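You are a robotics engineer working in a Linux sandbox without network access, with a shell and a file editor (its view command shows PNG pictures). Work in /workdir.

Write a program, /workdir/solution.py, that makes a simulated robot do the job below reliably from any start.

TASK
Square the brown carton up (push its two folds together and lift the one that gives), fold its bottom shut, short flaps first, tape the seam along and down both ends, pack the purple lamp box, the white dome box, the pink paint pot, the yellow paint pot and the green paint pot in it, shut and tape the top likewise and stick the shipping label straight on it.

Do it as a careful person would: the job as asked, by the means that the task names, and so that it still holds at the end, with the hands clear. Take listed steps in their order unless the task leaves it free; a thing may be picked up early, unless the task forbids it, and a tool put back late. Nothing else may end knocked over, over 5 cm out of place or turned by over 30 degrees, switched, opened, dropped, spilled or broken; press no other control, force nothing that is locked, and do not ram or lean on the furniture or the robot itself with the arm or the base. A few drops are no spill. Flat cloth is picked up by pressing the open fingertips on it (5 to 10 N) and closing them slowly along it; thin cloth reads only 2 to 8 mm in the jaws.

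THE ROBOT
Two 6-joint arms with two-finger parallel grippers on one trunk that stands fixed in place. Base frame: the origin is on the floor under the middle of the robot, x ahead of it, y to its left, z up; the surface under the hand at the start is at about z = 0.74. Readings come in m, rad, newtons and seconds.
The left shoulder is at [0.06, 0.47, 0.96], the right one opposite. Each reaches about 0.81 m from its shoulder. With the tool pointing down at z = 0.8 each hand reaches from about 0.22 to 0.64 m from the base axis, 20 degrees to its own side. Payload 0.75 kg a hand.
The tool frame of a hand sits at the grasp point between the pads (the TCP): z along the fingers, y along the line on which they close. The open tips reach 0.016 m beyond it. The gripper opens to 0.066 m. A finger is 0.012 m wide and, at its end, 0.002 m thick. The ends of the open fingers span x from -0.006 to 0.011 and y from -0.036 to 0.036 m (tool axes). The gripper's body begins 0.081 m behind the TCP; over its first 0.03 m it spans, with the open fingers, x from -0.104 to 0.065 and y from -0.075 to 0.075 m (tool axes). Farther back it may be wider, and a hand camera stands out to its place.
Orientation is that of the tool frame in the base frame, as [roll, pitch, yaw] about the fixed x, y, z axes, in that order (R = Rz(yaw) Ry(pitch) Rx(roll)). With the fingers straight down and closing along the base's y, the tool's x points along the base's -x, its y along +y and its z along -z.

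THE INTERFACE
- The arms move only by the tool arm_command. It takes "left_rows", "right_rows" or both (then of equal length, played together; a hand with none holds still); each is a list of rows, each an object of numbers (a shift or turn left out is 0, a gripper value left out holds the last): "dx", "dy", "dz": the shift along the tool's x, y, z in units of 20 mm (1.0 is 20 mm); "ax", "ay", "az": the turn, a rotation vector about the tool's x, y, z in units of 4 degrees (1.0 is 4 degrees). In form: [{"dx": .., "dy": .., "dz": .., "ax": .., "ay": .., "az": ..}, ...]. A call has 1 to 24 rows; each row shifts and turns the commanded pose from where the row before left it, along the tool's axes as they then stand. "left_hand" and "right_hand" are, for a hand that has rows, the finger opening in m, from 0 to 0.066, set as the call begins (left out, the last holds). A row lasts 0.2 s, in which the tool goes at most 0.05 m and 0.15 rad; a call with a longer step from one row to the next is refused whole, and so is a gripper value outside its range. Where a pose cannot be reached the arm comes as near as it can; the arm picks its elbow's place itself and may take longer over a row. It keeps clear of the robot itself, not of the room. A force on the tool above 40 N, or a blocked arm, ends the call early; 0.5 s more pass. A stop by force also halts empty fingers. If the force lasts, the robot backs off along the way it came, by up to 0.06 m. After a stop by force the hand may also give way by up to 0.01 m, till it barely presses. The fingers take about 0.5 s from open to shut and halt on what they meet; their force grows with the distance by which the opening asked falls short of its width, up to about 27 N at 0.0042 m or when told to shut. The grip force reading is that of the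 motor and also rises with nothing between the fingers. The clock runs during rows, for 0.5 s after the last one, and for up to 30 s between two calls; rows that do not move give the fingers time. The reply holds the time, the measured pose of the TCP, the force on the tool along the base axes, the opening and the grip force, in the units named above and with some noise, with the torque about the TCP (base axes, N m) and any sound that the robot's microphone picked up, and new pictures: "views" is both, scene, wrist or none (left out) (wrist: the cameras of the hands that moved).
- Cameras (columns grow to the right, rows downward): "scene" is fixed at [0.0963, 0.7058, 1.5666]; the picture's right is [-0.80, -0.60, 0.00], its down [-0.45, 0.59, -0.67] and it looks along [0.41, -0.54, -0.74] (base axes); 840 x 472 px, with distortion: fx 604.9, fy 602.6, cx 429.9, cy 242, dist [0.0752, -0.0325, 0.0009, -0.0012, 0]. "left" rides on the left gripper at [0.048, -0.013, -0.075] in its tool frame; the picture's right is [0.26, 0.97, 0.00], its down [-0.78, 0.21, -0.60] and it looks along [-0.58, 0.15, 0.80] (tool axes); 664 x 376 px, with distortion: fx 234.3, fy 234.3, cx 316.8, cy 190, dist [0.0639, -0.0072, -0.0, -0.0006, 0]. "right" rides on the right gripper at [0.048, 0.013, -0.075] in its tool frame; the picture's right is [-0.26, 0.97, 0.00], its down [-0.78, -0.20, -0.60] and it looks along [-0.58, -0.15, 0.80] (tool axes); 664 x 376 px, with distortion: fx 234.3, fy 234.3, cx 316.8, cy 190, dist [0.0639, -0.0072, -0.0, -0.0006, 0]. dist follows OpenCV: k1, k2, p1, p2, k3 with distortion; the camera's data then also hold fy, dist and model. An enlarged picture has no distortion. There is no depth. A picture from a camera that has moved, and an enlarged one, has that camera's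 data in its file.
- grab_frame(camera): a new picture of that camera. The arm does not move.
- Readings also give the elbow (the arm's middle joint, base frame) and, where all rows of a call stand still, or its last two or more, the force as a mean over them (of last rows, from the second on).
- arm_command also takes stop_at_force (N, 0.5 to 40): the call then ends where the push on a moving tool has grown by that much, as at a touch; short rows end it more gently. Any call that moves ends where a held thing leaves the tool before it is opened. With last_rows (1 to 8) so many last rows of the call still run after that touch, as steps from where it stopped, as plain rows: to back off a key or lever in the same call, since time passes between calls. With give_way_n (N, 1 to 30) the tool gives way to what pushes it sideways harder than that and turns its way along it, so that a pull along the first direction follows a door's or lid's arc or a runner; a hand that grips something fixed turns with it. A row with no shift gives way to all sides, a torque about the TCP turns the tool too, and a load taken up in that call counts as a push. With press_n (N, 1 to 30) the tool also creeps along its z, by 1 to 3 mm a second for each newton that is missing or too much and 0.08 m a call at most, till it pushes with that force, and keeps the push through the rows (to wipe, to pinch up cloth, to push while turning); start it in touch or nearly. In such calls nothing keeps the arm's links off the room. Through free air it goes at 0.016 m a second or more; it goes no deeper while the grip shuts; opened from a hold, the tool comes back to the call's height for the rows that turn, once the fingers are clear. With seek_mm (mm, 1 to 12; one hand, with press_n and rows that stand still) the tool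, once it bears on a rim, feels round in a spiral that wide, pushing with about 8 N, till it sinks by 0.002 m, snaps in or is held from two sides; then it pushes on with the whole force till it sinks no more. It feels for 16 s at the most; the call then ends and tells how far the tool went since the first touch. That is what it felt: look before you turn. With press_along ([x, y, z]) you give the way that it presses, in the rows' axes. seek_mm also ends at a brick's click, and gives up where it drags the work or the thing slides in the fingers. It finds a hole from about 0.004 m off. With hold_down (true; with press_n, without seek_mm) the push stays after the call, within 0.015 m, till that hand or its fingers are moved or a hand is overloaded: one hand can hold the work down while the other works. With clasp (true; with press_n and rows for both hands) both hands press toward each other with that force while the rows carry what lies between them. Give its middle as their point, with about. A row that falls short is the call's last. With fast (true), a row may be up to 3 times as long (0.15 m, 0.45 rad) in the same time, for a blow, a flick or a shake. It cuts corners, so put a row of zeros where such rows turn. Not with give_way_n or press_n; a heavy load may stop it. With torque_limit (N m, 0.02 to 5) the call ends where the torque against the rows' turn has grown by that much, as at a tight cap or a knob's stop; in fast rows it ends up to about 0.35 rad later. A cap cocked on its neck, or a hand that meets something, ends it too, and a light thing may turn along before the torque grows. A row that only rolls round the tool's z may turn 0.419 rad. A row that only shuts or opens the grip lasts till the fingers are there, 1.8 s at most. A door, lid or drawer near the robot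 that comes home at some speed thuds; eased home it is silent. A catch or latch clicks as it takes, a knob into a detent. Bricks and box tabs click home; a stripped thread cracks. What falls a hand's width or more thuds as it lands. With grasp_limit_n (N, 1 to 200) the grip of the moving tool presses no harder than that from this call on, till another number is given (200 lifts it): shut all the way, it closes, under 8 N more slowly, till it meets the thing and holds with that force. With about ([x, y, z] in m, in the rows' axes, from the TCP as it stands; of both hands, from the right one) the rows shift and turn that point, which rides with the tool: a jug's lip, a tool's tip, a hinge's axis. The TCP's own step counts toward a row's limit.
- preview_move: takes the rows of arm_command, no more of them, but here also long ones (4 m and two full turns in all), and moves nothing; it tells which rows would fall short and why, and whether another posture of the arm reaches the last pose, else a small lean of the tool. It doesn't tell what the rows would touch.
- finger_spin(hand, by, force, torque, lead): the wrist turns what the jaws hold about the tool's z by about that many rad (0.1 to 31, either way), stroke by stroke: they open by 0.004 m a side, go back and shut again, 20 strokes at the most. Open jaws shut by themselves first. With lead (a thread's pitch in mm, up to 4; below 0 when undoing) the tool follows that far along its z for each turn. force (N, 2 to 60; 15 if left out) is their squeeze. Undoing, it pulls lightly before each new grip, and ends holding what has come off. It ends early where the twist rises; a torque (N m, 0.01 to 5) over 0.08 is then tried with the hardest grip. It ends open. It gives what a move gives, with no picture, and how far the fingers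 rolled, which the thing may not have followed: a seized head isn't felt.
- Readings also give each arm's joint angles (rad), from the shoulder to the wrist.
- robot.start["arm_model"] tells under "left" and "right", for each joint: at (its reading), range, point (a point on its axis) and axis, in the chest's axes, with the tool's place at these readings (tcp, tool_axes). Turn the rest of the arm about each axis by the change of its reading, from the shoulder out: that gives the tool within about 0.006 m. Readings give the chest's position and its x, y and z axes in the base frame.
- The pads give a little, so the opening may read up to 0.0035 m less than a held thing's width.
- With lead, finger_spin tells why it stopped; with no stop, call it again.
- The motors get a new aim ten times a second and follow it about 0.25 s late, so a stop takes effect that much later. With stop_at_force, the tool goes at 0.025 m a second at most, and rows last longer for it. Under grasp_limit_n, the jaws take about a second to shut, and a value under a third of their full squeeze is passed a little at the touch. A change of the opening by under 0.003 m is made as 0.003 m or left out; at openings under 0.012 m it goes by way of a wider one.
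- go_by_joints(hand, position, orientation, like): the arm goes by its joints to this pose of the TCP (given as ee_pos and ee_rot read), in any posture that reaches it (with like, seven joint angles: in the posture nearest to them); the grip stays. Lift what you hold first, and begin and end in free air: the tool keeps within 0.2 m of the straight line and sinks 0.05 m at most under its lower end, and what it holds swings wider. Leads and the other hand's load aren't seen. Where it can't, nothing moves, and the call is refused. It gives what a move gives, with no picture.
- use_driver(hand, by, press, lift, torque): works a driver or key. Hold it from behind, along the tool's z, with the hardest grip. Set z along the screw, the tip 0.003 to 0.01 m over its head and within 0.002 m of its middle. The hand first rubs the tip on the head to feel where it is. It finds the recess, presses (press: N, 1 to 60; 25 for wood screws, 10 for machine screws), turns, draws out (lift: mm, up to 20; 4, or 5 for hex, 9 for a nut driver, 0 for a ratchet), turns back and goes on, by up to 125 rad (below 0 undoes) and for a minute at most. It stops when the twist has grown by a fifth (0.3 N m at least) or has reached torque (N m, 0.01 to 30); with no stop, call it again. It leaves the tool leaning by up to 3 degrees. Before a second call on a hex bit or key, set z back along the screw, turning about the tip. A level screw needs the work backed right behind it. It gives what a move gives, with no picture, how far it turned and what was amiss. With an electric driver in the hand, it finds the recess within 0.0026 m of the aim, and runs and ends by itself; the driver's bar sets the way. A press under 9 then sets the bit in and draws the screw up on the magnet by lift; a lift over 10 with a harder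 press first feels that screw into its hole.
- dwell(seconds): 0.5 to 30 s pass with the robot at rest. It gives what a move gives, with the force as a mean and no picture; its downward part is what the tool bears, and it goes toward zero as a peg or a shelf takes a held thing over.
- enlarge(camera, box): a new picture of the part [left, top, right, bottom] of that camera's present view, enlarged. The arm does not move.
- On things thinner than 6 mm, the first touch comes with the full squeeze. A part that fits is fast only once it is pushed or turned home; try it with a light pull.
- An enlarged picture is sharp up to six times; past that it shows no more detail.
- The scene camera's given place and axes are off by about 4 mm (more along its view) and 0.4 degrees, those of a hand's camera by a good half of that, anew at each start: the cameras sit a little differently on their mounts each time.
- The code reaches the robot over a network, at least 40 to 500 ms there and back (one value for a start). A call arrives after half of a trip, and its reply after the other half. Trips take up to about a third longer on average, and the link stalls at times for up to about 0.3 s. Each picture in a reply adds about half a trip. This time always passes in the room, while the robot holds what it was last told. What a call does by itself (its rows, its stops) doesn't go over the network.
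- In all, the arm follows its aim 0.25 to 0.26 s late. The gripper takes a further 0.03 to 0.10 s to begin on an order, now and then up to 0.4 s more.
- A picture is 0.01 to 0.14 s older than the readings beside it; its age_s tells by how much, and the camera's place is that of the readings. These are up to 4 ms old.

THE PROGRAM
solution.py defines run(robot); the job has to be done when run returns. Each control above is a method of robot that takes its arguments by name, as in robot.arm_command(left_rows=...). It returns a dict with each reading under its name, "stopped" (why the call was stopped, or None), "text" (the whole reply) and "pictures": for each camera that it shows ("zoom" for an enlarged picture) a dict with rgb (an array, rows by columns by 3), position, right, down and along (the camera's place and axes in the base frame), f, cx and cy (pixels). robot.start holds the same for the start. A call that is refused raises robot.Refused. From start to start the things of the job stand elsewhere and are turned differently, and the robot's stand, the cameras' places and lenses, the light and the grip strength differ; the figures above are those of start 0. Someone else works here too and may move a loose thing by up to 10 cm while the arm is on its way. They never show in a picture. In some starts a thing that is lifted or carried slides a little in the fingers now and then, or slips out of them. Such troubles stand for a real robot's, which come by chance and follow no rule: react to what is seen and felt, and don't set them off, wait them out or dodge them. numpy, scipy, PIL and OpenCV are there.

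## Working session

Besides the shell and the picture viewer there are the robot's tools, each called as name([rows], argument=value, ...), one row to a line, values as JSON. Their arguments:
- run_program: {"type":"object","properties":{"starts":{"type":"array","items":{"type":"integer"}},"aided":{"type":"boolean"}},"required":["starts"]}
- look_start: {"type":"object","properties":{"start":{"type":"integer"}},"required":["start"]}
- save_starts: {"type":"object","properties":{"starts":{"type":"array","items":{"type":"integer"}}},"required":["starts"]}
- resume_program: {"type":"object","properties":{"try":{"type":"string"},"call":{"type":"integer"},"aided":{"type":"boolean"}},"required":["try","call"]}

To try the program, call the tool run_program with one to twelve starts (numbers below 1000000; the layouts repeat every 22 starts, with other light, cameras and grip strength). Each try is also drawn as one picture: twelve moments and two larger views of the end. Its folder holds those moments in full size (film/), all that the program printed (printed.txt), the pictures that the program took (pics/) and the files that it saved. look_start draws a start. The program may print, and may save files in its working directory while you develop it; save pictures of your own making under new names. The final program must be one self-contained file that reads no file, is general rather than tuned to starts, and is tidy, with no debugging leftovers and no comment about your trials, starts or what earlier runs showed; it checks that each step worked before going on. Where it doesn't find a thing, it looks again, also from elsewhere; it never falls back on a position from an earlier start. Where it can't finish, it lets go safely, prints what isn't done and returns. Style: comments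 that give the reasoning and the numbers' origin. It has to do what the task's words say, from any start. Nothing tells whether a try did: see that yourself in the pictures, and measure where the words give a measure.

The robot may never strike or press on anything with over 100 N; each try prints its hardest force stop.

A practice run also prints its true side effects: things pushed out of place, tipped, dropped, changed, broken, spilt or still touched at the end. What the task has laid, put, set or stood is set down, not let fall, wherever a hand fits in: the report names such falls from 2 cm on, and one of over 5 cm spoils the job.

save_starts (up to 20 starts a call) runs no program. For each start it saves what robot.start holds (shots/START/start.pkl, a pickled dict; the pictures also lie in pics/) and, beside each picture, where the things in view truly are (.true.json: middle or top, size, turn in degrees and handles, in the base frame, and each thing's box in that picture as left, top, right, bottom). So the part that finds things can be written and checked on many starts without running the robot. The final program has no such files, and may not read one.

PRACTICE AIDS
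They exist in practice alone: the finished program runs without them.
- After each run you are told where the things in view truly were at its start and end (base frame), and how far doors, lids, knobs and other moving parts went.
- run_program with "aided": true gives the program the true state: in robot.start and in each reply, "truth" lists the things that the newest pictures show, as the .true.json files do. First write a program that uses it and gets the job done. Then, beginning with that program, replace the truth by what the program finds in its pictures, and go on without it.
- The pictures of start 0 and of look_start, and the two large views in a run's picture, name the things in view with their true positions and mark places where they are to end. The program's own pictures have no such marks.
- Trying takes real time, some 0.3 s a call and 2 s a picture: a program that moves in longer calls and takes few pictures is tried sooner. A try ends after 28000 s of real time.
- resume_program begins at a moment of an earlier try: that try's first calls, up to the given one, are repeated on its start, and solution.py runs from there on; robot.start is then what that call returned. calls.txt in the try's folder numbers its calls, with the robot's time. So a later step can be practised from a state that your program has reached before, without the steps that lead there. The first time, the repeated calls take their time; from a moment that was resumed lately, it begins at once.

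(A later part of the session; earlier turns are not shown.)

```bash
cd /workdir && cat src/c_carton.py src/d_calib.py src/e_plan.py
```

```text
# ------------------------------------------------------- the carton's shape
# Measured on enlarged pictures of the flat carton. Its frame sits in the middle of the inner face
# of the "front" wall, the long one that lies on the table at first: x runs along that wall to the
# left, y across the tube to the "back" wall, z from the bottom flaps to the top flaps.

LONG, WIDE, BOARD = 0.24, 0.17, 0.004
HALF_LONG_WALL, HALF_SHORT_WALL, FLAP, SLOT = 0.051, 0.047, 0.085, 0.003
DECK, STANDING = HALF_LONG_WALL + BOARD / 2, HALF_LONG_WALL + FLAP     # from the middle to a shut end, an open end
FLAT = 2.0                        # degrees that the flat carton stands open
WALLS = ("front", "left", "back", "right")
LYING = np.c_[Y, Z, X]            # the frame's axes as the carton lies at first, turned straight


class Slab:
    """A box: its frame and half sizes."""

    def __init__(self, pose, half, name=""):
        self.pose, self.half, self.name = pose, np.array(half, float), name

    def corners(self):
        return self.pose(np.array([[i, j, k] for i in (-1, 1) for j in (-1, 1) for k in (-1, 1)]) * self.half)

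    def crossed(self, eye, points, grow=0.0):
        """Whether the sight lines from the eye to the points pass through the box."""
        o = (eye - self.pose.p) @ self.pose.R
        d = (points - eye) @ self.pose.R
        d = np.where(np.abs(d) < 1e-9, 1e-9, d)
        a, b = (-self.half - grow - o) / d, (self.half + grow - o) / d
        enter, leave = np.minimum(a, b).max(1), np.maximum(a, b).min(1)
        return (enter < leave) & (enter < 1) & (leave > 0)

    def distance(self, points):
        return np.linalg.norm(np.maximum(np.abs((points - self.pose.p) @ self.pose.R) - self.half, 0), axis=1)


class Carton:
    """The carton's place, how far it stands open, and how far each flap is folded in (degrees)."""

    def __init__(self, pose, opened=FLAT, flaps=None):
        self.pose, self.opened = pose, opened
        self.flaps = {(wall, end): 0.0 for wall in WALLS for end in (-1, 1)}
        self.flaps.update(flaps or {})

    def wall(self, name):
        """A wall's frame (x along it, y inward, z up the tube), half length and half height."""
        a = np.radians(self.opened)
        side = vec(-np.cos(a), np.sin(a), 0)
        start, along, length = {
            "front": (-X * LONG / 2, X, LONG), "left": (X * LONG / 2, side, WIDE),
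            "back": (X * LONG / 2 + side * WIDE, -X, LONG), "right": (-X * LONG / 2 + side * WIDE, -side, WIDE)}[name]
        inward = np.cross(Z, along)
        frame = Pose(start + along * length / 2 - inward * BOARD / 2, np.c_[along, inward, Z])
        return self.pose * frame, length / 2, HALF_LONG_WALL if length == LONG else HALF_SHORT_WALL

    def flap(self, name, end):
        """A flap's frame on its crease (z out along the flap, y inward) and half its length."""
        frame, half, height = self.wall(name)
        tilt = turn(X, -self.flaps[name, end])
        return frame * Pose(Z * end * height, tilt if end > 0 else turn(Y, 180) @ tilt), half - SLOT

    def folded(self, flaps):
        return Carton(self.pose, self.opened, {**self.flaps, **flaps})

    @property
    def middle(self):
        """The carton's axes at the middle of the tube."""
        return self.pose * Pose(turn(Z, -self.opened) @ -X * WIDE / 2)

    @property
    def end_up(self):
        return 1 if self.pose.R[2, 2] > 0 else -1

    @property
    def deck(self):
        """The middle of the upper end's outside once it is shut: x along the seam, z up."""
        return self.middle * Pose(R=turn(X, 90 - 90 * self.end_up)) * Pose(Z * DECK)

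    def slabs(self):
        found = []
        for name in WALLS:
            frame, half, height = self.wall(name)
            found.append(Slab(frame, (half, BOARD / 2, height), (name, 0)))
            for end in (-1, 1):
                frame, half = self.flap(name, end)
                found.append(Slab(frame * Pose(Z * FLAP / 2), (half, BOARD / 2, FLAP / 2), (name, end)))
        return found


def flat_carton(x, y, yaw):
    """The flat carton with the middle of its outline at x, y."""
    R = rot_z(yaw) @ LYING
    return Carton(Pose(vec(x, y, TABLE + BOARD) + R[:, 0] * WIDE / 2, R))


def upright_carton(x, y, yaw, end_up, flaps=None):
    """The squared carton on its open top flaps (end_up -1), or on its shut bottom (end_up 1)."""
    middle = Pose((x, y, TABLE + (DECK if end_up > 0 else STANDING)), rot_z(yaw) @ turn(X, 90 - 90 * end_up))
    shut = {(wall, -1): 90.0 for wall in WALLS} if end_up > 0 else {}
    return Carton(middle * Pose(-Y * WIDE / 2), 90.0, {**shut, **(flaps or {})})


# ------------------------------------------------------------------ colours

def brownness(rgb):
    """Near 1 on card in any light, near 0 or below on the grey table and the black robot."""
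    c = np.asarray(rgb, np.float32)
    r, g, b = c[..., 0], c[..., 1], c[..., 2]
    # Card reads about (170, 130, 85): half its red is missing in blue, and green lies midway.
    tint = (r - b) / (r + 20)
    return tint / 0.42


def card_mask(rgb):
    c = np.asarray(rgb, np.float32)
    r, g, b = c[..., 0], c[..., 1], c[..., 2]
    share = (g - b) / np.maximum(r - b, 1)
    return (brownness(rgb) > 0.5) & (share > 0.3) & (share < 0.8) & (r > 45)


# --------------------------------------------------------- self-calibration
# The joints read up to 7 degrees off, which puts a fingertip 25 mm from where it is believed. The
# errors are constant through a run, so they can be found from a few pictures of a known shape:
# the flat carton's outline.

def flat_outline():
    """Points round the flat carton's upper face, and the outward direction at each, in its frame."""
    points, outward = [], []
    slabs = {slab.name: slab for slab in Carton(Pose()).slabs()}
    for (wall, end), slab in slabs.items():
        if wall not in ("back", "left"):
            continue
        hx, hy, hz = slab.half
        fold = 1 if wall == "back" else -1            # which end of this wall is a fold of the outline
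        edges = [((fold * hx, -hy, 0.004 - hz), (fold * hx, -hy, hz - 0.004), fold * X)] if end == 0 else [
            ((fold * end * hx, -hy, 0.004 - hz), (fold * end * hx, -hy, hz - 0.004), fold * end * X),
            ((0.004 - hx, -hy, hz), (hx - 0.004, -hy, hz), Z)]
        for a, b, out in edges:
            count = int(np.linalg.norm(np.subtract(a, b)) / 0.006)
            points += list(slab.pose(np.linspace(a, b, count)))
            outward += [slab.pose.R @ out] * count
    return np.array(points), np.array(outward)


def find_flat_carton(view):
    """Slide a rectangle of the flat carton's size over a plan of the card-coloured pixels."""
    cell, x_range, y_range = 0.005, (0.1, 0.8), (-0.5, 0.5)
    plan, _ = view.plan(card_mask(view.rgb).astype(np.float32), TABLE + 0.012, x_range, y_range, cell)
    offsets = np.arange(-54, 55) * cell
    u, v = np.meshgrid(offsets, offsets, indexing="ij")
    best = (-1, 0, 0, 0)
    for yaw in np.radians(np.arange(-60, 61, 3)):
        along, across = np.abs(v * np.cos(yaw) - u * np.sin(yaw)), np.abs(u * np.cos(yaw) + v * np.sin(yaw))
        inner = (along < 0.205) & (across < 0.135)
        rim = (along < 0.225) & (across < 0.155) & ~inner
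        score = cv2.filter2D(plan, -1, ((inner - 1.5 * rim) / inner.sum()).astype(np.float32), borderType=cv2.BORDER_CONSTANT)
        i, j = np.unravel_index(score.argmax(), score.shape)
        best = max(best, (score[i, j], x_range[0] + i * cell, y_range[0] + j * cell, yaw))
    return np.array(best[1:]) if best[0] > 0.55 else None


def edge_normals(view, points, outward, along):
    uv = view.project(points)
    t = view.project(points + along * 1e-3) - uv
    n = np.c_[t[:, 1], -t[:, 0]] / np.maximum(np.linalg.norm(t, axis=1), 1e-9)[:, None]
    return uv, n * np.sign(((view.project(points + outward * 1e-3) - uv) * n).sum(1))[:, None]


def match_outline(view, points, outward, reach):
    """Look across the outline, up to `reach` pixels, for where the lit card ends."""
    if not hasattr(view, "red"):
        view.red = gaussian_filter(view.rgb[..., 0].astype(np.float32), 0.6)
        view.brown = gaussian_filter(brownness(view.rgb), 0.7)
    uv, n = edge_normals(view, points, outward, np.cross(outward, Z))
    s = np.arange(-reach - 4, reach + 4.01, 0.25 if reach < 10 else 0.5)
    k = int(round(1 / (s[1] - s[0])))
    line = uv[:, None] + s[None, :, None] * n[:, None]
    red, brown = view.sample(view.red, line), view.sample(view.brown, line)
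    middle = slice(4 * k, -4 * k)
    drop = np.nan_to_num((red[:, 3 * k:-5 * k] - red[:, 5 * k:-3 * k]) / (red[:, 2 * k:-6 * k] + 10))
    beyond_red, beyond = red[:, 8 * k:], brown[:, 8 * k:]
    # Card inside and no card outside; and not black outside either, which would be a finger.
    drop[~((brown[:, 2 * k:-6 * k] > 0.6) & (beyond < 0.45) & (beyond_red > 0.24 * red[:, 2 * k:-6 * k]))] = 0
    best = drop.argmax(1)
    good = (drop.max(1) > 0.12) & ~hidden_by_fingers(view, uv)
    return good, uv + s[middle][best][:, None] * n, n


def hidden_by_fingers(view, uv):
    return np.zeros(len(uv), bool)


def calibration_postures(rig, hand, middle):
    """Postures that show the carton to the hand's camera, with the wrist bent and rolled differently."""
    side = -SENSE[hand]
    found = []
    for x, y, z, roll in ((0.30, 0.20, 1.08, 0), (0.50, 0.22, 1.02, 40), (0.48, 0.30, 0.93, -10),
                          (0.40, 0.14, 1.00, -50), (0.30, 0.16, 0.94, 20), (0.30, 0.32, 1.00, 70)):
        p = vec(x, side * y + 0.5 * middle[1], z)
        sight = unit(middle - p)
        # The fingers leave the picture clear about 20 degrees off their own direction.
        R = turn(sight, side * roll) @ axes_zx(sight, SHOULDER[hand] * [1, 1, 0] - p * [1, 1, 0] - Z * 0.2) @ turn(Y, 20)
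        q = (postures(hand, Pose(p, R)) or [None])[0]
        if q is not None and rig.arms[hand].slack(q) > 0.1 and q[4] > 0.15:
            found.append(q)
    return found


def fit_errors(rig, views, place):
    """Fit joint offsets, camera mounts and the carton's place to the outline in all the views."""
    points, outward = flat_outline()
    # How far each unknown is expected to be off: from the job's description, joints from experience.
    spread = np.r_[np.tile(np.r_[np.radians([2, 0.7, 0.7, 4, 2, 4]), [0.002] * 3, [0.004] * 3], 2),
                   [0.004, 0.004, 0.007], [0.007] * 3, [0.05, 0.05, 0.3]]

    def unpack(x):
        x = x * spread
        for i, hand in enumerate(HANDS):
            part = x[12 * i:12 * i + 12]
            rig.arms[hand].offset, rig.arms[hand].mount = part[:6], Pose(part[6:9], from_rotvec(part[9:]))
        rig.scene_fix = Pose(x[24:27], from_rotvec(x[27:30]))
        for view in views:
            arm = rig.arms.get(view.hand)
            view.pose = (forward(view.hand, view.read + arm.offset) * view.in_tool * arm.mount if arm
                         else view.given * rig.scene_fix)
        return flat_carton(*(place + x[30:]))

    x = np.zeros(len(spread))
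    for reach in (45, 30, 18, 10, 5, 3, 3):
        carton = unpack(x)
        matches = [match_outline(view, carton.pose(points), outward @ carton.pose.R.T, reach if view.hand else min(reach, 14) + 2)
                   for view in views]

        def misses(x):
            world = unpack(x).pose(points)
            # Neighbouring points err alike, so each counts as if it were 3 pixels uncertain.
            return np.concatenate([((view.project(world[good]) - found[good]) * n[good]).sum(1) / 3
                                   for view, (good, found, n) in zip(views, matches)])

        scale = max(reach / 15, 0.25)
        for _ in range(2):
            weight = 1 / np.sqrt(1 + (misses(x) / scale) ** 2) / max(1, reach / 8)
            x = least_squares(lambda x: np.r_[misses(x) * weight, x], x, method="lm", max_nfev=120).x
    carton = unpack(x)
    world = carton.pose(points)
    shares = [np.sum(np.abs(((view.project(world) - found) * n).sum(1)[good]) < 1.2) / len(points)
              for view, (good, found, n) in zip(views, matches)]
    return carton, shares, np.median(np.abs(misses(x))) * 3


# --------------------------------------------------------------- clearance
# The robot keeps clear of nothing in the room, so every motion is first tried on a model in which
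# the arms and the things are sets of boxes.

def block(x, y, z, pose=Pose(), name=""):
    """A box from its ranges, in mm, along the axes of a frame."""
    ranges = np.array([x, y, z]) / 1000
    return Slab(pose * Pose(ranges.mean(1)), (ranges[:, 1] - ranges[:, 0]) / 2, name)


# Measured on pictures of the arms. The links are numbered as links() returns them.
BODY = [(0, block((-35, 35), (-50, 50), (0, 300))), (0, block((-25, 90), (-50, 50), (265, 335))),
        (1, block((-28, 28), (-50, 50), (-30, 60))), (1, block((-22, 22), (-24, 24), (60, 200))),
        (2, block((-30, 30), (-42, 42), (-110, 25))),
        (3, block((-42, 42), (-42, 42), (-232, -145))), (3, block((-38, 27), (-38, 38), (-145, -100))),
        (3, block((-19, 21), (-77, 77), (-105, -72))),           # the fingers' rail
        (3, block((-112, -60), (-27, 27), (-142, -93))), (3, block((-62, -35), (-18, 18), (-150, -110))),
        (3, block((20, 63), (-26, 26), (-95, -68)))]             # the two cameras and their stalk
# A finger in slices from its tip back: the range along the tool's x, the thickness, the range along z.
FINGER = [((-2, 11), 3, (11, 16)), ((-4, 12), 6, (3, 11)), ((-8, 15), 10, (-7, 3)), ((-12, 18), 14, (-18, -7)),
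          ((-16, 21), 19, (-30, -18)), ((-21, 25), 25, (-45, -30)), ((-27, 29), 33, (-72, -45))]
ROOM = [block((190, 1200), (-900, 900), (600, 740), name="table"),
        block((-300, 195), (-700, 700), (600, 832), name="platform")]


class Shape:
    """Boxes through the moments of a motion: centres and axes by moment and box, and half sizes."""

    def __init__(self, p, R, half):
        self.p, self.R, self.half = p, R, half

    @staticmethod
    def of(*moments):
        return Shape(np.array([[s.pose.p for s in slabs] for slabs in moments]),
                     np.array([[s.pose.R for s in slabs] for slabs in moments]),
                     np.array([s.half for s in moments[0]]))

    @staticmethod
    def arm(hand, q, opening, load=(), tips=0):
        """An arm with what it carries, less the first `tips` slices of its fingers."""
        parts = BODY + [(3, slab) for slab in load]
        for x, thick, z in FINGER[tips:]:
            parts += [(3, block(x, sorted((k * opening * 500, k * (opening * 500 + thick))), z)) for k in (-1, 1)]
        origins, axes = links(hand, np.atleast_2d(q))
        link, local = [i for i, _ in parts], Shape.of([slab for _, slab in parts])
        axes = axes[:, link]
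        return Shape(origins[:, link] + (axes @ local.p[0, :, :, None])[..., 0], axes @ local.R, local.half)

    def only(self, boxes):
        return Shape(self.p[:, boxes], self.R[:, boxes], self.half[boxes])

    def gaps(self, other, most=0.05):
        """For each moment the least gap to another shape: below zero where they overlap."""
        count = max(len(self.p), len(other.p))
        pa, Ra, pb, Rb = (np.broadcast_to(v, (count,) + v.shape[1:]) for v in (self.p, self.R, other.p, other.R))
        # Only pairs whose one box comes near the ball round the other are worked out in full.
        local = pa[:, None] @ Rb - (pb[:, :, None] @ Rb)
        outside = np.maximum(np.abs(local) - other.half[:, None], 0)
        k, j, i = np.nonzero((outside * outside).sum(-1) < (most + np.linalg.norm(self.half, axis=1)) ** 2)
        a, b = self.half[i], other.half[j]
        M = np.swapaxes(Ra[k, i], 1, 2) @ Rb[k, j]
        t = ((pb[k, j] - pa[k, i])[:, None] @ Ra[k, i])[:, 0]
        A, u, v = np.abs(M), [1, 2, 0], [2, 0, 1]
        # Two boxes are apart by the widest gap along a face's normal or across two edges.
        faces = np.maximum(np.abs(t) - a - (A @ b[..., None])[..., 0],
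                           np.abs(t[:, None] @ M)[:, 0] - b - (a[:, None] @ A)[:, 0])
        edges = (np.abs(t[:, v, None] * M[:, u] - t[:, u, None] * M[:, v])
                 - a[:, u, None] * A[:, v] - a[:, v, None] * A[:, u]
                 - b[:, None, u] * A[:, :, v] - b[:, None, v] * A[:, :, u] - 1e-5) / np.sqrt(np.maximum(1 - M * M, 1e-9))
        least = np.full(count, most)
        np.minimum.at(least, k, np.maximum(faces.max(1), edges.max((1, 2))))
        return least


def self_gaps(shape):
    """Gaps between a hand (past its wrist) and its own upper arm."""
    return shape.only(slice(7, None)).gaps(shape.only(slice(0, 3)))


def between(a, b, step=0.04):
    """Joint angles from a to b, close enough that no part of the arm moves more than about 2 cm."""
    count = int(np.abs((b - a) * [1, 1, 0.8, 0.45, 0.45, 0.3]).max() / step) + 2
    return np.linspace(a, b, count)


def strain(arm, q):
    """A cost for postures near the joints' stops, near full stretch or with the wrist straight."""
    read = q - arm.offset
    room = np.min([(read - JOINT_MIN).min(-1), (JOINT_MAX - read).min(-1),
                   0.5 * (read[..., 2] - 0.25), np.abs(read[..., 4]) + 0.05], axis=0)
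    return np.where(room > 0.1, 3 * np.maximum(1 - room / 0.45, 0) ** 2, np.inf)


def crowding(gap, least=0.004, ample=0.022):
    """A cost for coming close to things."""
    return np.where(gap > least, 8 * np.maximum(1 - (gap - least) / (ample - least), 0) ** 2, np.inf)


def best_track(arm, poses, cost, price=0.0, near=None):
    """Of several runs of poses (by candidate and step) the best: its index, joint track and cost.

    cost(q, step) prices postures; a run costs its own price and that of its dearest step."""
    q = inverse(arm.hand, poses.p, poses.R)
    count, q = q.shape[1], q.reshape(-1, *q.shape[2:])
    worst = strain(arm, q).max(1)
    worst[np.abs(np.diff(q, axis=1)).max((1, 2), initial=0) > 0.9] = np.inf
    crowded = np.zeros(len(q))
    for step in range(q.shape[1]):
        alive = np.nonzero(np.isfinite(worst + crowded))[0]
        if len(alive) == 0:
            break
        crowded[alive] = np.maximum(crowded[alive], cost(q[alive, step], step))
    total = worst + crowded + np.resize(price, len(q))
    if near is not None:
        total += 0.1 * np.nan_to_num(np.linalg.norm(q[:, 0] - near, axis=1))
    best = np.argmin(total)
    if not np.isfinite(total[best]):
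        raise Trouble(f"the {arm.hand} hand finds no room")
    return best % count, q[best], total[best]


def best_chain(arm, stages, keep=2500):
    """The cheapest smooth track that takes one of the poses of each stage, and its dearest step.

    A stage is an array of poses, their prices and a function that prices postures."""
    layers = []
    for poses, price, cost in stages:
        q = inverse(arm.hand, poses.p, poses.R).reshape(-1, 6)
        own = strain(arm, q) + np.resize(price, len(q))
        alive = np.isfinite(own)
        q, own = q[alive], own[alive] + (cost(q[alive]) if alive.any() else 0)
        kept = np.argsort(own)[:min(keep, np.isfinite(own).sum())]
        if len(kept) == 0:
            raise Trouble(f"the {arm.hand} hand finds no room")
        q, own, total, source = q[kept], own[kept], own[kept], None
        if layers:
            leap = cdist(q, layers[-1][0], "sqeuclidean")
            ways = layers[-1][2] + np.where(leap < 0.8, 6 * leap, np.inf)
            total, source = own + ways.min(1), ways.argmin(1)
        layers.append((q, own, total, source))
    best, track, dearest = np.argmin(layers[-1][2]), [], 0
    if not np.isfinite(layers[-1][2][best]):
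        raise Trouble(f"the {arm.hand} hand finds no smooth way")
    for q, own, _, source in layers[::-1]:
        track.insert(0, q[best])
        dearest, best = max(dearest, own[best]), None if source is None else source[best]
    return np.array(track), dearest


def route(arm, goal, gaps, seed=0):
    """Joint angles to go by on a clear way to the goal; gaps(q) tells the clearance of postures."""
    start, random = arm.q, np.random.default_rng(seed)
    ends = gaps(np.array([start, goal]))

    def shortfall(way):
        """How far the way comes within 25 mm of things; near its ends it may be as close as they are."""
        q = np.concatenate([between(a, b) for a, b in zip([start] + way, way)])
        far = [np.abs(q - end).max(1) for end in (start, goal)]
        wanted = np.min([np.full(len(q), 0.025)] + [gap - 0.002 + 0.06 * d for gap, d in zip(ends, far)], axis=0)
        return np.max(wanted - gaps(q))

    best = (shortfall([goal]), [goal])
    for spread in (0.25, 0.4, 0.6, 0.8, 1.0):
        if best[0] <= 0 or (best[0] < 0.008 and spread > 0.5):
            break
        ways = []
        for shares in [[0.5], [0.15, 0.85]] * 40:
            # Ways round things mostly lead over them, with the upper arm leaning back.
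            shift = (random.normal(size=6) * [0.6, 0.5, 0.6, 0.8, 0.8, 0.5] - [0, 0.5, 0.3, 0, 0, 0]) * spread
            vias = [start + (goal - start) * t + shift + random.normal(size=6) * 0.25 * spread for t in shares]
            if min(map(arm.slack, vias)) > 0.1:
                ways.append(vias + [goal])
        ways = [way for way in ways if gaps(np.array(way[:-1])).min() > 0.03]
        ways.sort(key=lambda way: np.linalg.norm(np.diff([start] + way, axis=0), axis=1).sum())
        for way in ways[:25]:
            best = min(best, (shortfall(way), way), key=lambda tried: tried[0])
            if best[0] <= 0:
                break
    if best[0] > 0.015:
        raise Trouble(f"no clear way was found for the {arm.hand} arm")
    return best[1]
```

```bash
cd /workdir && cat src/g_job.py
```

```text
# ------------------------------------------------------------ the work cell

STATION = (0.39, -0.03, np.radians(132))

GUN = [block((-153, -22), (-29, -6), (-22, 18)), block((-17, 91), (-28, 46), (-29, 29)),
       block((0, 74), (-45, 63), (-29, 29)), block((-40, 95), (-47, 20), (-29, -25)),
       block((80, 122), (-56, 20), (-29, 27)), block((116, 152), (-66, -27), (-29, 27))]
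ROLLER, ROLLER_RADIUS = vec(0.140, -0.054, 0), 0.012
SIZES = {"lamp": (105, 36, 32), "dome": (52, 52, 40), "pink": (46, 46, 40), "yellow": (46, 46, 40),
         "green": (46, 46, 40), "feeder": (120, 118, 75), "label": (76, 114, 2)}
PARTS = {name: [Slab(Pose(), np.array(size) / 2000)] for name, size in SIZES.items()}
PARTS["gun"] = GUN


def placed(pose, slabs):
    return [Slab(pose * slab.pose, slab.half, slab.name) for slab in slabs]


def leanings(most=60, step=10, spin=15):
    """Tool axes that lean up to `most` degrees any way from straight down, at any roll."""
    a, b, roll = grid(np.arange(-most, most + 1, step), np.arange(-most, most + 1, step), np.arange(0, 360, spin))
    near = np.hypot(a, b) <= most
    return from_rotvec(np.radians(np.c_[a, b, 0 * a][near])) @ turn(Z, roll[near]) @ DOWN


def tip_at(point, R):
    return Pose(point - R @ TIP, R)


def touching(point, push, R, opening=0.0):
    """The tool's pose when the foremost corner of its fingertips just touches a face."""
    corner = 0.0055 * np.abs(R[..., 0] @ push) + (opening / 2 + 0.002) * np.abs(R[..., 1] @ push)
    return tip_at(point - corner[..., None] * push, R)


GUN_GRIP = tip_at(vec(-0.034, -0.017, -0.019), turn(Y, -12) @ DOWN @ turn(Z, 180))


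class Cell(Rig):
    """The robot with what it knows of the things round it."""

    def __init__(self, robot):
        super().__init__(robot)
        self.blank()

    def blank(self):
        self.things = {}
        self.carton = None
        self.room = list(ROOM)
        self.gun_held = GUN_GRIP.inv()
        self.heard = ""

    def obstacles(self, hand, without=(), other_arm=True):
        slabs = self.room + [slab for name, pose in self.things.items() if name not in without
                             for slab in placed(pose, PARTS[name])]
        if self.carton and "carton" not in without:
            slabs = slabs + [slab for slab in self.carton.slabs() if slab.name not in without]
        if other_arm:
            other = self.left if hand == "right" else self.right
            slabs = slabs + self.sweep(other.hand, other.q, max(other.width, 0.02), other.load)
        return slabs

    @staticmethod
    def sweep(hand, q, opening, load=()):
        """The boxes that an arm fills at these postures."""
        shape = Shape.arm(hand, q, opening, load)
        return [Slab(Pose(p, R), half) for ps, Rs in zip(shape.p, shape.R) for p, R, half in zip(ps, Rs, shape.half)]

    def gaps(self, hand, slabs, opening, load=None, tips=0):
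        """A function that tells how near an arm comes to these boxes, or to itself, at postures."""
        fixed, load = Shape.of(slabs), self.arms[hand].load if load is None else load

        def least(q):
            shape = Shape.arm(hand, q, opening, load, tips)
            return np.minimum(shape.gaps(fixed, 0.04), self_gaps(shape))
        return least

    def go(self, hand, q, opening=None, speed=0.2, spin=38, without=()):
        """Take an arm to a posture by a clear way."""
        arm = self.arms[hand]
        widest = max(self.opening(hand), opening or 0)
        way = route(arm, q, self.gaps(hand, self.obstacles(hand, without), widest))
        self.move(**{hand: way}, speed=speed, spin=spin, widths={hand: opening})

    def park(self, hand, opening=None):
        side = -SENSE[hand]
        self.go(hand, postures(hand, Pose((0.36, side * 0.42, 1.06), DOWN))[0], opening)

    def settle(self, hand):
        """Take out what the joints still lack of their aim."""
        arm = self.arms[hand]
        for _ in range(3):
            if self.at(hand).gap(arm.aim)[0] < 0.0015:
                break
            arm.trim = np.clip(arm.trim + 0.9 * (arm.q - self.joints(hand)), -0.03, 0.03)
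            self.play({hand: [arm.q] * 2})

    def bears(self, hand):
        """The torque from outside on each joint, told by how far it is held off its aim."""
        return (self.joints(hand) - self.arms[hand].q) / GIVE


class Job(Cell):

    @staticmethod
    def turning_way(carton, goal, haste, count=13):
        """Poses of the carton's middle as it is turned over its long axis and swung to the goal."""
        a, b = carton.middle, goal.middle
        swing = np.degrees(np.arctan2(np.cross(a.R[:, 0], b.R[:, 0])[2], a.R[:, 0] @ b.R[:, 0]))
        pitch = np.degrees(rotvec(a.R.T @ turn(Z, -swing) @ b.R)[0])
        corners = a.inv()(np.concatenate([slab.corners() for slab in carton.slabs()]))
        # An open tube shears shut if its long axis dips by a few degrees; the other way it stays square.
        raised = 8 if carton.flaps["front", -1] < 45 else 0
        way = []
        for t in np.linspace(0, 1, count):
            R = turn(Z, swing * t ** haste) @ a.R @ turn(X, pitch * t)
            R = turn(np.cross(R[:, 0], Z), raised * np.sin(np.pi * t)) @ R
            p = a.p + (b.p - a.p) * t
            way.append(Pose((p[0], p[1], TABLE + 0.02 - (corners @ R[2]).min()), R))
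        return [a] + way + [b]

    def plan_turn(self, hand, carton, flap, grips, price, goal, opening, pushed=()):
        """The cost and a hand's track, by the best of these grips on a flap, to turn the carton to the goal."""
        back, held = Pose(-Z * 0.055), carton.middle.inv() * carton.flap(*flap)[0] * grips
        room = self.obstacles(hand, ["carton"], other_arm=False)
        on_way = self.gaps(hand, room, opening)
        before, after = (self.gaps(hand, room + [s for s in c.slabs() if s.name not in (flap, *pushed)], opening)
                         for c in (carton, goal))
        found = [(np.inf, None)]
        for haste in (1, 0.5, 2):
            way = self.turning_way(carton, goal, haste)
            sweep = Shape.of(*[placed(pose * carton.middle.inv(), carton.slabs()) for pose in way])
            gap = sweep.gaps(Shape.of(room[1:])).min()
            steps = [way[0] * held * back] + [pose * held for pose in way] + [goal.middle * held * back]
            gaps = [before] * 2 + [on_way] * (len(steps) - 4) + [after] * 2
            try:
                i, track, cost = best_track(self.arms[hand], stack(steps), lambda q, k: crowding(gaps[k](q)), price + crowding(gap))
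                found.append((cost, track))
                log("  turn", hand, flap, round(cost, 2), haste, grips[i].p, grips[i].R[:, 2])
            except Trouble:
                pass
        return min(found, key=lambda f: f[0])

    def turn_carton(self, hand, track, goal, opening):
        arm, poses = self.arms[hand], [forward(hand, q) for q in track]
        self.note("pinched")
        arm.weight = (1.5, poses[1].inv()(self.carton.middle.p))
        self.move(**{hand: poses[2:-2]}, speed=0.1, spin=25)
        self.note("turned")
        arm.weight = (0.0, TIP)
        self.move(**{hand: poses[-2].shifted(-0.001 * Z)}, speed=0.04)
        self.note("down")
        self.grip(hand, opening)
        self.move(**{hand: poses[-1]}, speed=0.1)
        self.carton = goal

    def plan_stand(self, carton, end):
        """The best way to pinch the lying carton's upper flap and stand it at the station, that end up."""
        wall = max(("front", "back"), key=lambda name: carton.wall(name)[0].p[2])
        goal = upright_carton(*STATION, end)
        along, slant, roll = grid([-0.03, -0.015, 0, 0.015, 0.03], np.arange(-60, 61, 10), [0, 180])
        grips = tip_at(np.outer(along, X) + Z * (FLAP - 0.028), turn(Y, slant) @ DOWN @ turn(Z, roll))
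        price = 20 * np.abs(along) + (slant / 60) ** 2
        return min([(*self.plan_turn(hand, carton, (wall, end), grips, price, goal, 0.04), hand, goal) for hand in HANDS],
                   key=lambda f: f[0])

    def stand_up(self, end):
        cost, track, hand, goal = self.plan_stand(self.carton, end)
        self.go(hand, track[0], 0.04)
        self.move(**{hand: forward(hand, track[1])}, speed=0.08)
        self.grip(hand, 0.0)
        self.turn_carton(hand, track, goal, 0.04)

    def flap_track(self, hand, wall, opposite, angles, radius):
        """Joint angles with which the shut fingers push a flap in through these angles."""
        end, stages = self.carton.end_up, []
        inward = self.carton.wall(wall)[0].R[:, 1]
        other_half = Slab(Pose(self.carton.deck.p + inward * 0.49 + Z * 0.2, axes_zy(Z, inward)), (0.5, 0.5, 0.5))
        room = self.obstacles(hand, ["carton"], other_arm=False) + [other_half]
        for angle, off in [(angles[0], 0.03)] + [(angle, 0) for angle in angles]:
            carton = self.carton.folded({(wall, end): angle, (opposite, end): angle})
            frame, _ = carton.flap(wall, end)
            push, R = frame.R[:, 1], carton.deck.R @ leanings()
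            R = R[R[..., 2] @ push > 0.35]
            own = [slab for slab in carton.slabs() if slab.name in ((wall, end), (wall, 0))]
            to_own = self.gaps(hand, own, 0, tips=2)
            to_rest = self.gaps(hand, room + [slab for slab in carton.slabs() if slab.name not in ((wall, end), (wall, 0))], 0)
            stages.append((touching(frame((0, -BOARD / 2 - off, radius + off / 2)), push, R), 0.5 * (1 - R[..., 2] @ push),
                           lambda q, a=to_own, b=to_rest: crowding(a(q), -0.0025, 0.003) / 4 + crowding(b(q), 0.003)))
        return best_chain(self.arms[hand], stages)[0]

    def push_flaps(self, walls, angles, radius, rest, seconds):
        """Fold two facing flaps in together, so that their pushes cancel, and let their creases set."""
        tracks = {"left": self.flap_track("left", *walls, angles, radius),
                  "right": self.flap_track("right", *walls[::-1], angles, radius)}
        for hand in HANDS:
            self.go(hand, tracks[hand][0], 0.0)
        poses = {hand: [forward(hand, q) for q in track] for hand, track in tracks.items()}
        self.move(poses["left"][1:], poses["right"][1:], speed=0.06, spin=25)
        self.note("pushed")
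        self.call("dwell", seconds=seconds)
        back = [i + 1 for i, angle in enumerate(angles) if angle > rest - 30][::-1][1:]
        self.move(*([poses[hand][i] for i in back] + [poses[hand][back[-1]].shifted(Z * 0.04)] for hand in HANDS), speed=0.06, spin=25)
        self.carton = self.carton.folded({(wall, self.carton.end_up): rest for wall in walls})

    def fold_flaps(self):
        self.push_flaps(("left", "right"), (-5, 20, 45, 70, 90, 110, 125, 140, 152), 0.05, 90, 15)
        self.note("short")
        self.see_carton()
        for hand in HANDS:
            self.park(hand)
        far = "back" if self.carton.end_up < 0 else "front"
        self.push_flaps((far, "front" if far == "back" else "back"), (-5, 20, 45, 70, 97), 0.06, 53, 15)
        self.note("long")
        self.see_carton()

    def hold_down(self, hand, places, straddle, force, clear_of, height):
        """Press a hand on the best of these places of the deck; with `straddle`, open across the seam."""
        deck, arm, opening = self.carton.deck, self.arms[hand], OPEN if straddle else 0.0
        lean, roll = grid(np.arange(-50, 51, 10), [0, 180])
        R = deck.R @ (turn(Y, lean) @ DOWN @ turn(Z, roll) if straddle else leanings(40, 10, 30))
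        place, which = grid(np.arange(len(places)), np.arange(len(R)))
        poses = touching(deck(np.array(places)[place]), -Z, R[which], opening)
        shut = self.carton.folded({(wall, self.carton.end_up): 90 for wall in WALLS})
        to_carton = self.gaps(hand, shut.slabs(), opening, tips=3)
        to_rest = self.gaps(hand, self.obstacles(hand, ["carton"], other_arm=False) + clear_of, opening)
        i, (above, on), cost = best_track(arm, stack([poses.shifted(Z * height), poses]),
                                          lambda q, k: crowding(to_rest(q)) + crowding(to_carton(q), 0, 0.004),
                                          4 * (1 + poses.R[:, 2, 2]) + 0.2 * place)
        log("hold", cost, places[place[i]], deck.R.T @ poses.R[i][:, 2], on)
        self.go(hand, above, opening)
        self.move(**{hand: forward(hand, on)}, speed=0.05)
        self.move(**{hand: arm.pressing(on, -Z * force)}, speed=0.03, hold=1)
        self.carton = shut

    def let_go(self, hand):
        """Lift a hand straight off what it presses on."""
        self.move(**{hand: self.at(hand).shifted(Z * 0.03)}, speed=0.05)

    def gun_on_deck(self, x, z, pitch):
        """The gun's pose with its roller's axis at x, z of the deck and its nose `pitch` degrees up."""
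        R = turn(Y, pitch) @ np.c_[-X, Z, Y]
        return self.carton.deck * Pose(np.stack(np.broadcast_arrays(x, 0 * x, z), -1) - R @ ROLLER, R)

    def gun_track(self, stops, q):
        """Joint angles that lead the roller from stop to stop, and the push at each."""
        stops, track = np.array(stops, float), []
        fine = np.concatenate([stops[:1]] + [
            np.linspace(a, b, int(np.max(np.abs(b - a)[:3] / (0.012, 0.012, 5))) + 2)[1:] for a, b in zip(stops, stops[1:])])
        for x, z, pitch in fine[:, :3]:
            q = self.right.solve(self.gun_on_deck(x, z, pitch) * self.gun_held.inv(), q)
            track.append(q)
        return np.array(track), fine[:, 3:] @ self.carton.deck.R.T[[0, 2]]

    def gun_sweep(self, stops, q):
        return self.sweep("right", self.gun_track(stops, q)[0][::-3], 0.022, placed(self.gun_held, GUN))

    def roll(self, stops, speed=0.03):
        """Lead the roller on through stops. Tells where it then is on the deck, and whether tape ran off."""
        track, pushes = self.gun_track([self.stop] + stops, self.right.q)
        self.heard, self.stop = "", stops[-1]
        self.move(right=[self.right.pressing(q, push, self.gun_held(ROLLER)) for q, push in zip(track, pushes)][1:],
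                  speed=speed, spin=15, hold=1)
        roll(self, np.round(self.stop, 3))
        return (self.carton.deck.inv() * self.at("right") * self.gun_held)(ROLLER), "rip" in self.heard

    def take_gun(self):
        arm, gun = self.right, self.things["gun"]
        held = GUN_GRIP
        skew = np.arange(-18, 19, 3)
        grips = gun * (Pose(vec(-0.034, -0.017, 0), turn(Z, skew)) * Pose(vec(0.034, 0.017, 0)) * held)
        gaps = self.gaps("right", self.obstacles("right", ["gun"])[1:], 0.05)
        i, (above, on, _), cost = best_track(arm, stack([grips * Pose(-Z * 0.08), grips, grips.shifted(Z * 0.06)]),
                                             lambda q, k: crowding(gaps(q)), (skew / 12) ** 2, near=arm.q - [0, 0, 0, 0, 0, 2])
        log("gun", skew[i], cost, on)
        self.go("right", above, 0.05)
        self.move(right=grips[i], speed=0.08)
        self.grip("right", 0.0)
        self.things.pop("gun")
        self.gun_home, self.gun_held, self.gun_posture = grips[i] * held.inv(), held.inv(), on
        arm.load, arm.weight = placed(self.gun_held, GUN), (4.3, self.gun_held((0.015, -0.003, -0.002)))
        self.move(right=grips[i].shifted(Z * 0.06), speed=0.05)

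    def put_gun_back(self):
        arm, grip = self.right, self.gun_home * self.gun_held.inv()
        on = arm.solve(grip, self.gun_posture)
        self.go("right", arm.solve(grip.shifted(Z * 0.07), on), speed=0.12, spin=25)
        self.move(right=grip.shifted(Z * 0.012), speed=0.06)
        self.settle("right")
        arm.load, arm.weight = [], (0.0, TIP)
        self.move(right=grip, speed=0.03)
        self.grip("right", 0.05)
        self.move(right=grip * Pose(-Z * 0.07), speed=0.08)
        self.things["gun"] = self.gun_home

    def plan_lay(self):
        """The best way to pinch a long flap of the upturned carton by its side edge and lay the carton on its side."""
        carton, found = self.carton, []
        depth, radius, slant, roll = grid([0.018, 0.024], [0.04, 0.048, 0.056], np.arange(15, 36, 4), [0, 180])
        for hand in HANDS:
            beside = max(("left", "right"), key=lambda name: -SENSE[hand] * carton.wall(name)[0].p[1])
            for wall in ("front", "back"):
                flap, half = carton.folded({(wall, 1): 0}).flap(wall, 1)
                side = np.sign(flap.inv()(carton.wall(beside)[0].p)[0])
                grips = tip_at(np.c_[side * (half - depth), 0 * depth, radius], turn(Y, -side * (90 - slant)) @ turn(Z, roll))
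                lying = axes_zy(flap.R[:, 1] * [-1, -1, 0], -Z) @ flap.R.T @ carton.pose.R
                for x, swing in zip(*grid([0.42, 0.47], [-40, -20, 0, 20, 40])):
                    middle = Pose((x, -0.01, TABLE + WIDE / 2 + BOARD), turn(Z, swing) @ lying)
                    goal = Carton(middle * carton.middle.inv() * carton.pose, carton.opened, carton.flaps)
                    cost, track = self.plan_turn(hand, carton, (wall, 1), grips, 3 - 40 * depth - 30 * radius, goal, 0.026, [(beside, 1)])
                    if track is not None:
                        found.append((cost + self.plan_stand(goal, 1)[0], track, hand, goal))
                        log("lay", hand, wall, x, swing, round(cost, 2), round(found[-1][0], 2))
        return min(found, key=lambda f: f[0])

    def lay_down(self):
        cost, track, hand, goal = self.plan_lay()
        other = HANDS[hand == "left"]
        self.go(hand, track[0], 0.026)
        self.hold_down(other, [(x, 0, 0) for x in (0, -0.03, 0.03)], False, 20, self.sweep(hand, track[:2], 0.026), 0.04)
        self.move(**{hand: forward(hand, track[1])}, speed=0.04)
        self.note("in")
        snap(self, forward(hand, track[1]).p, (0.06, 0.06, 0.06))
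        self.grip(hand, 0.0)
        self.let_go(other)
        self.park(other)
        self.turn_carton(hand, track, goal, 0.026)
```

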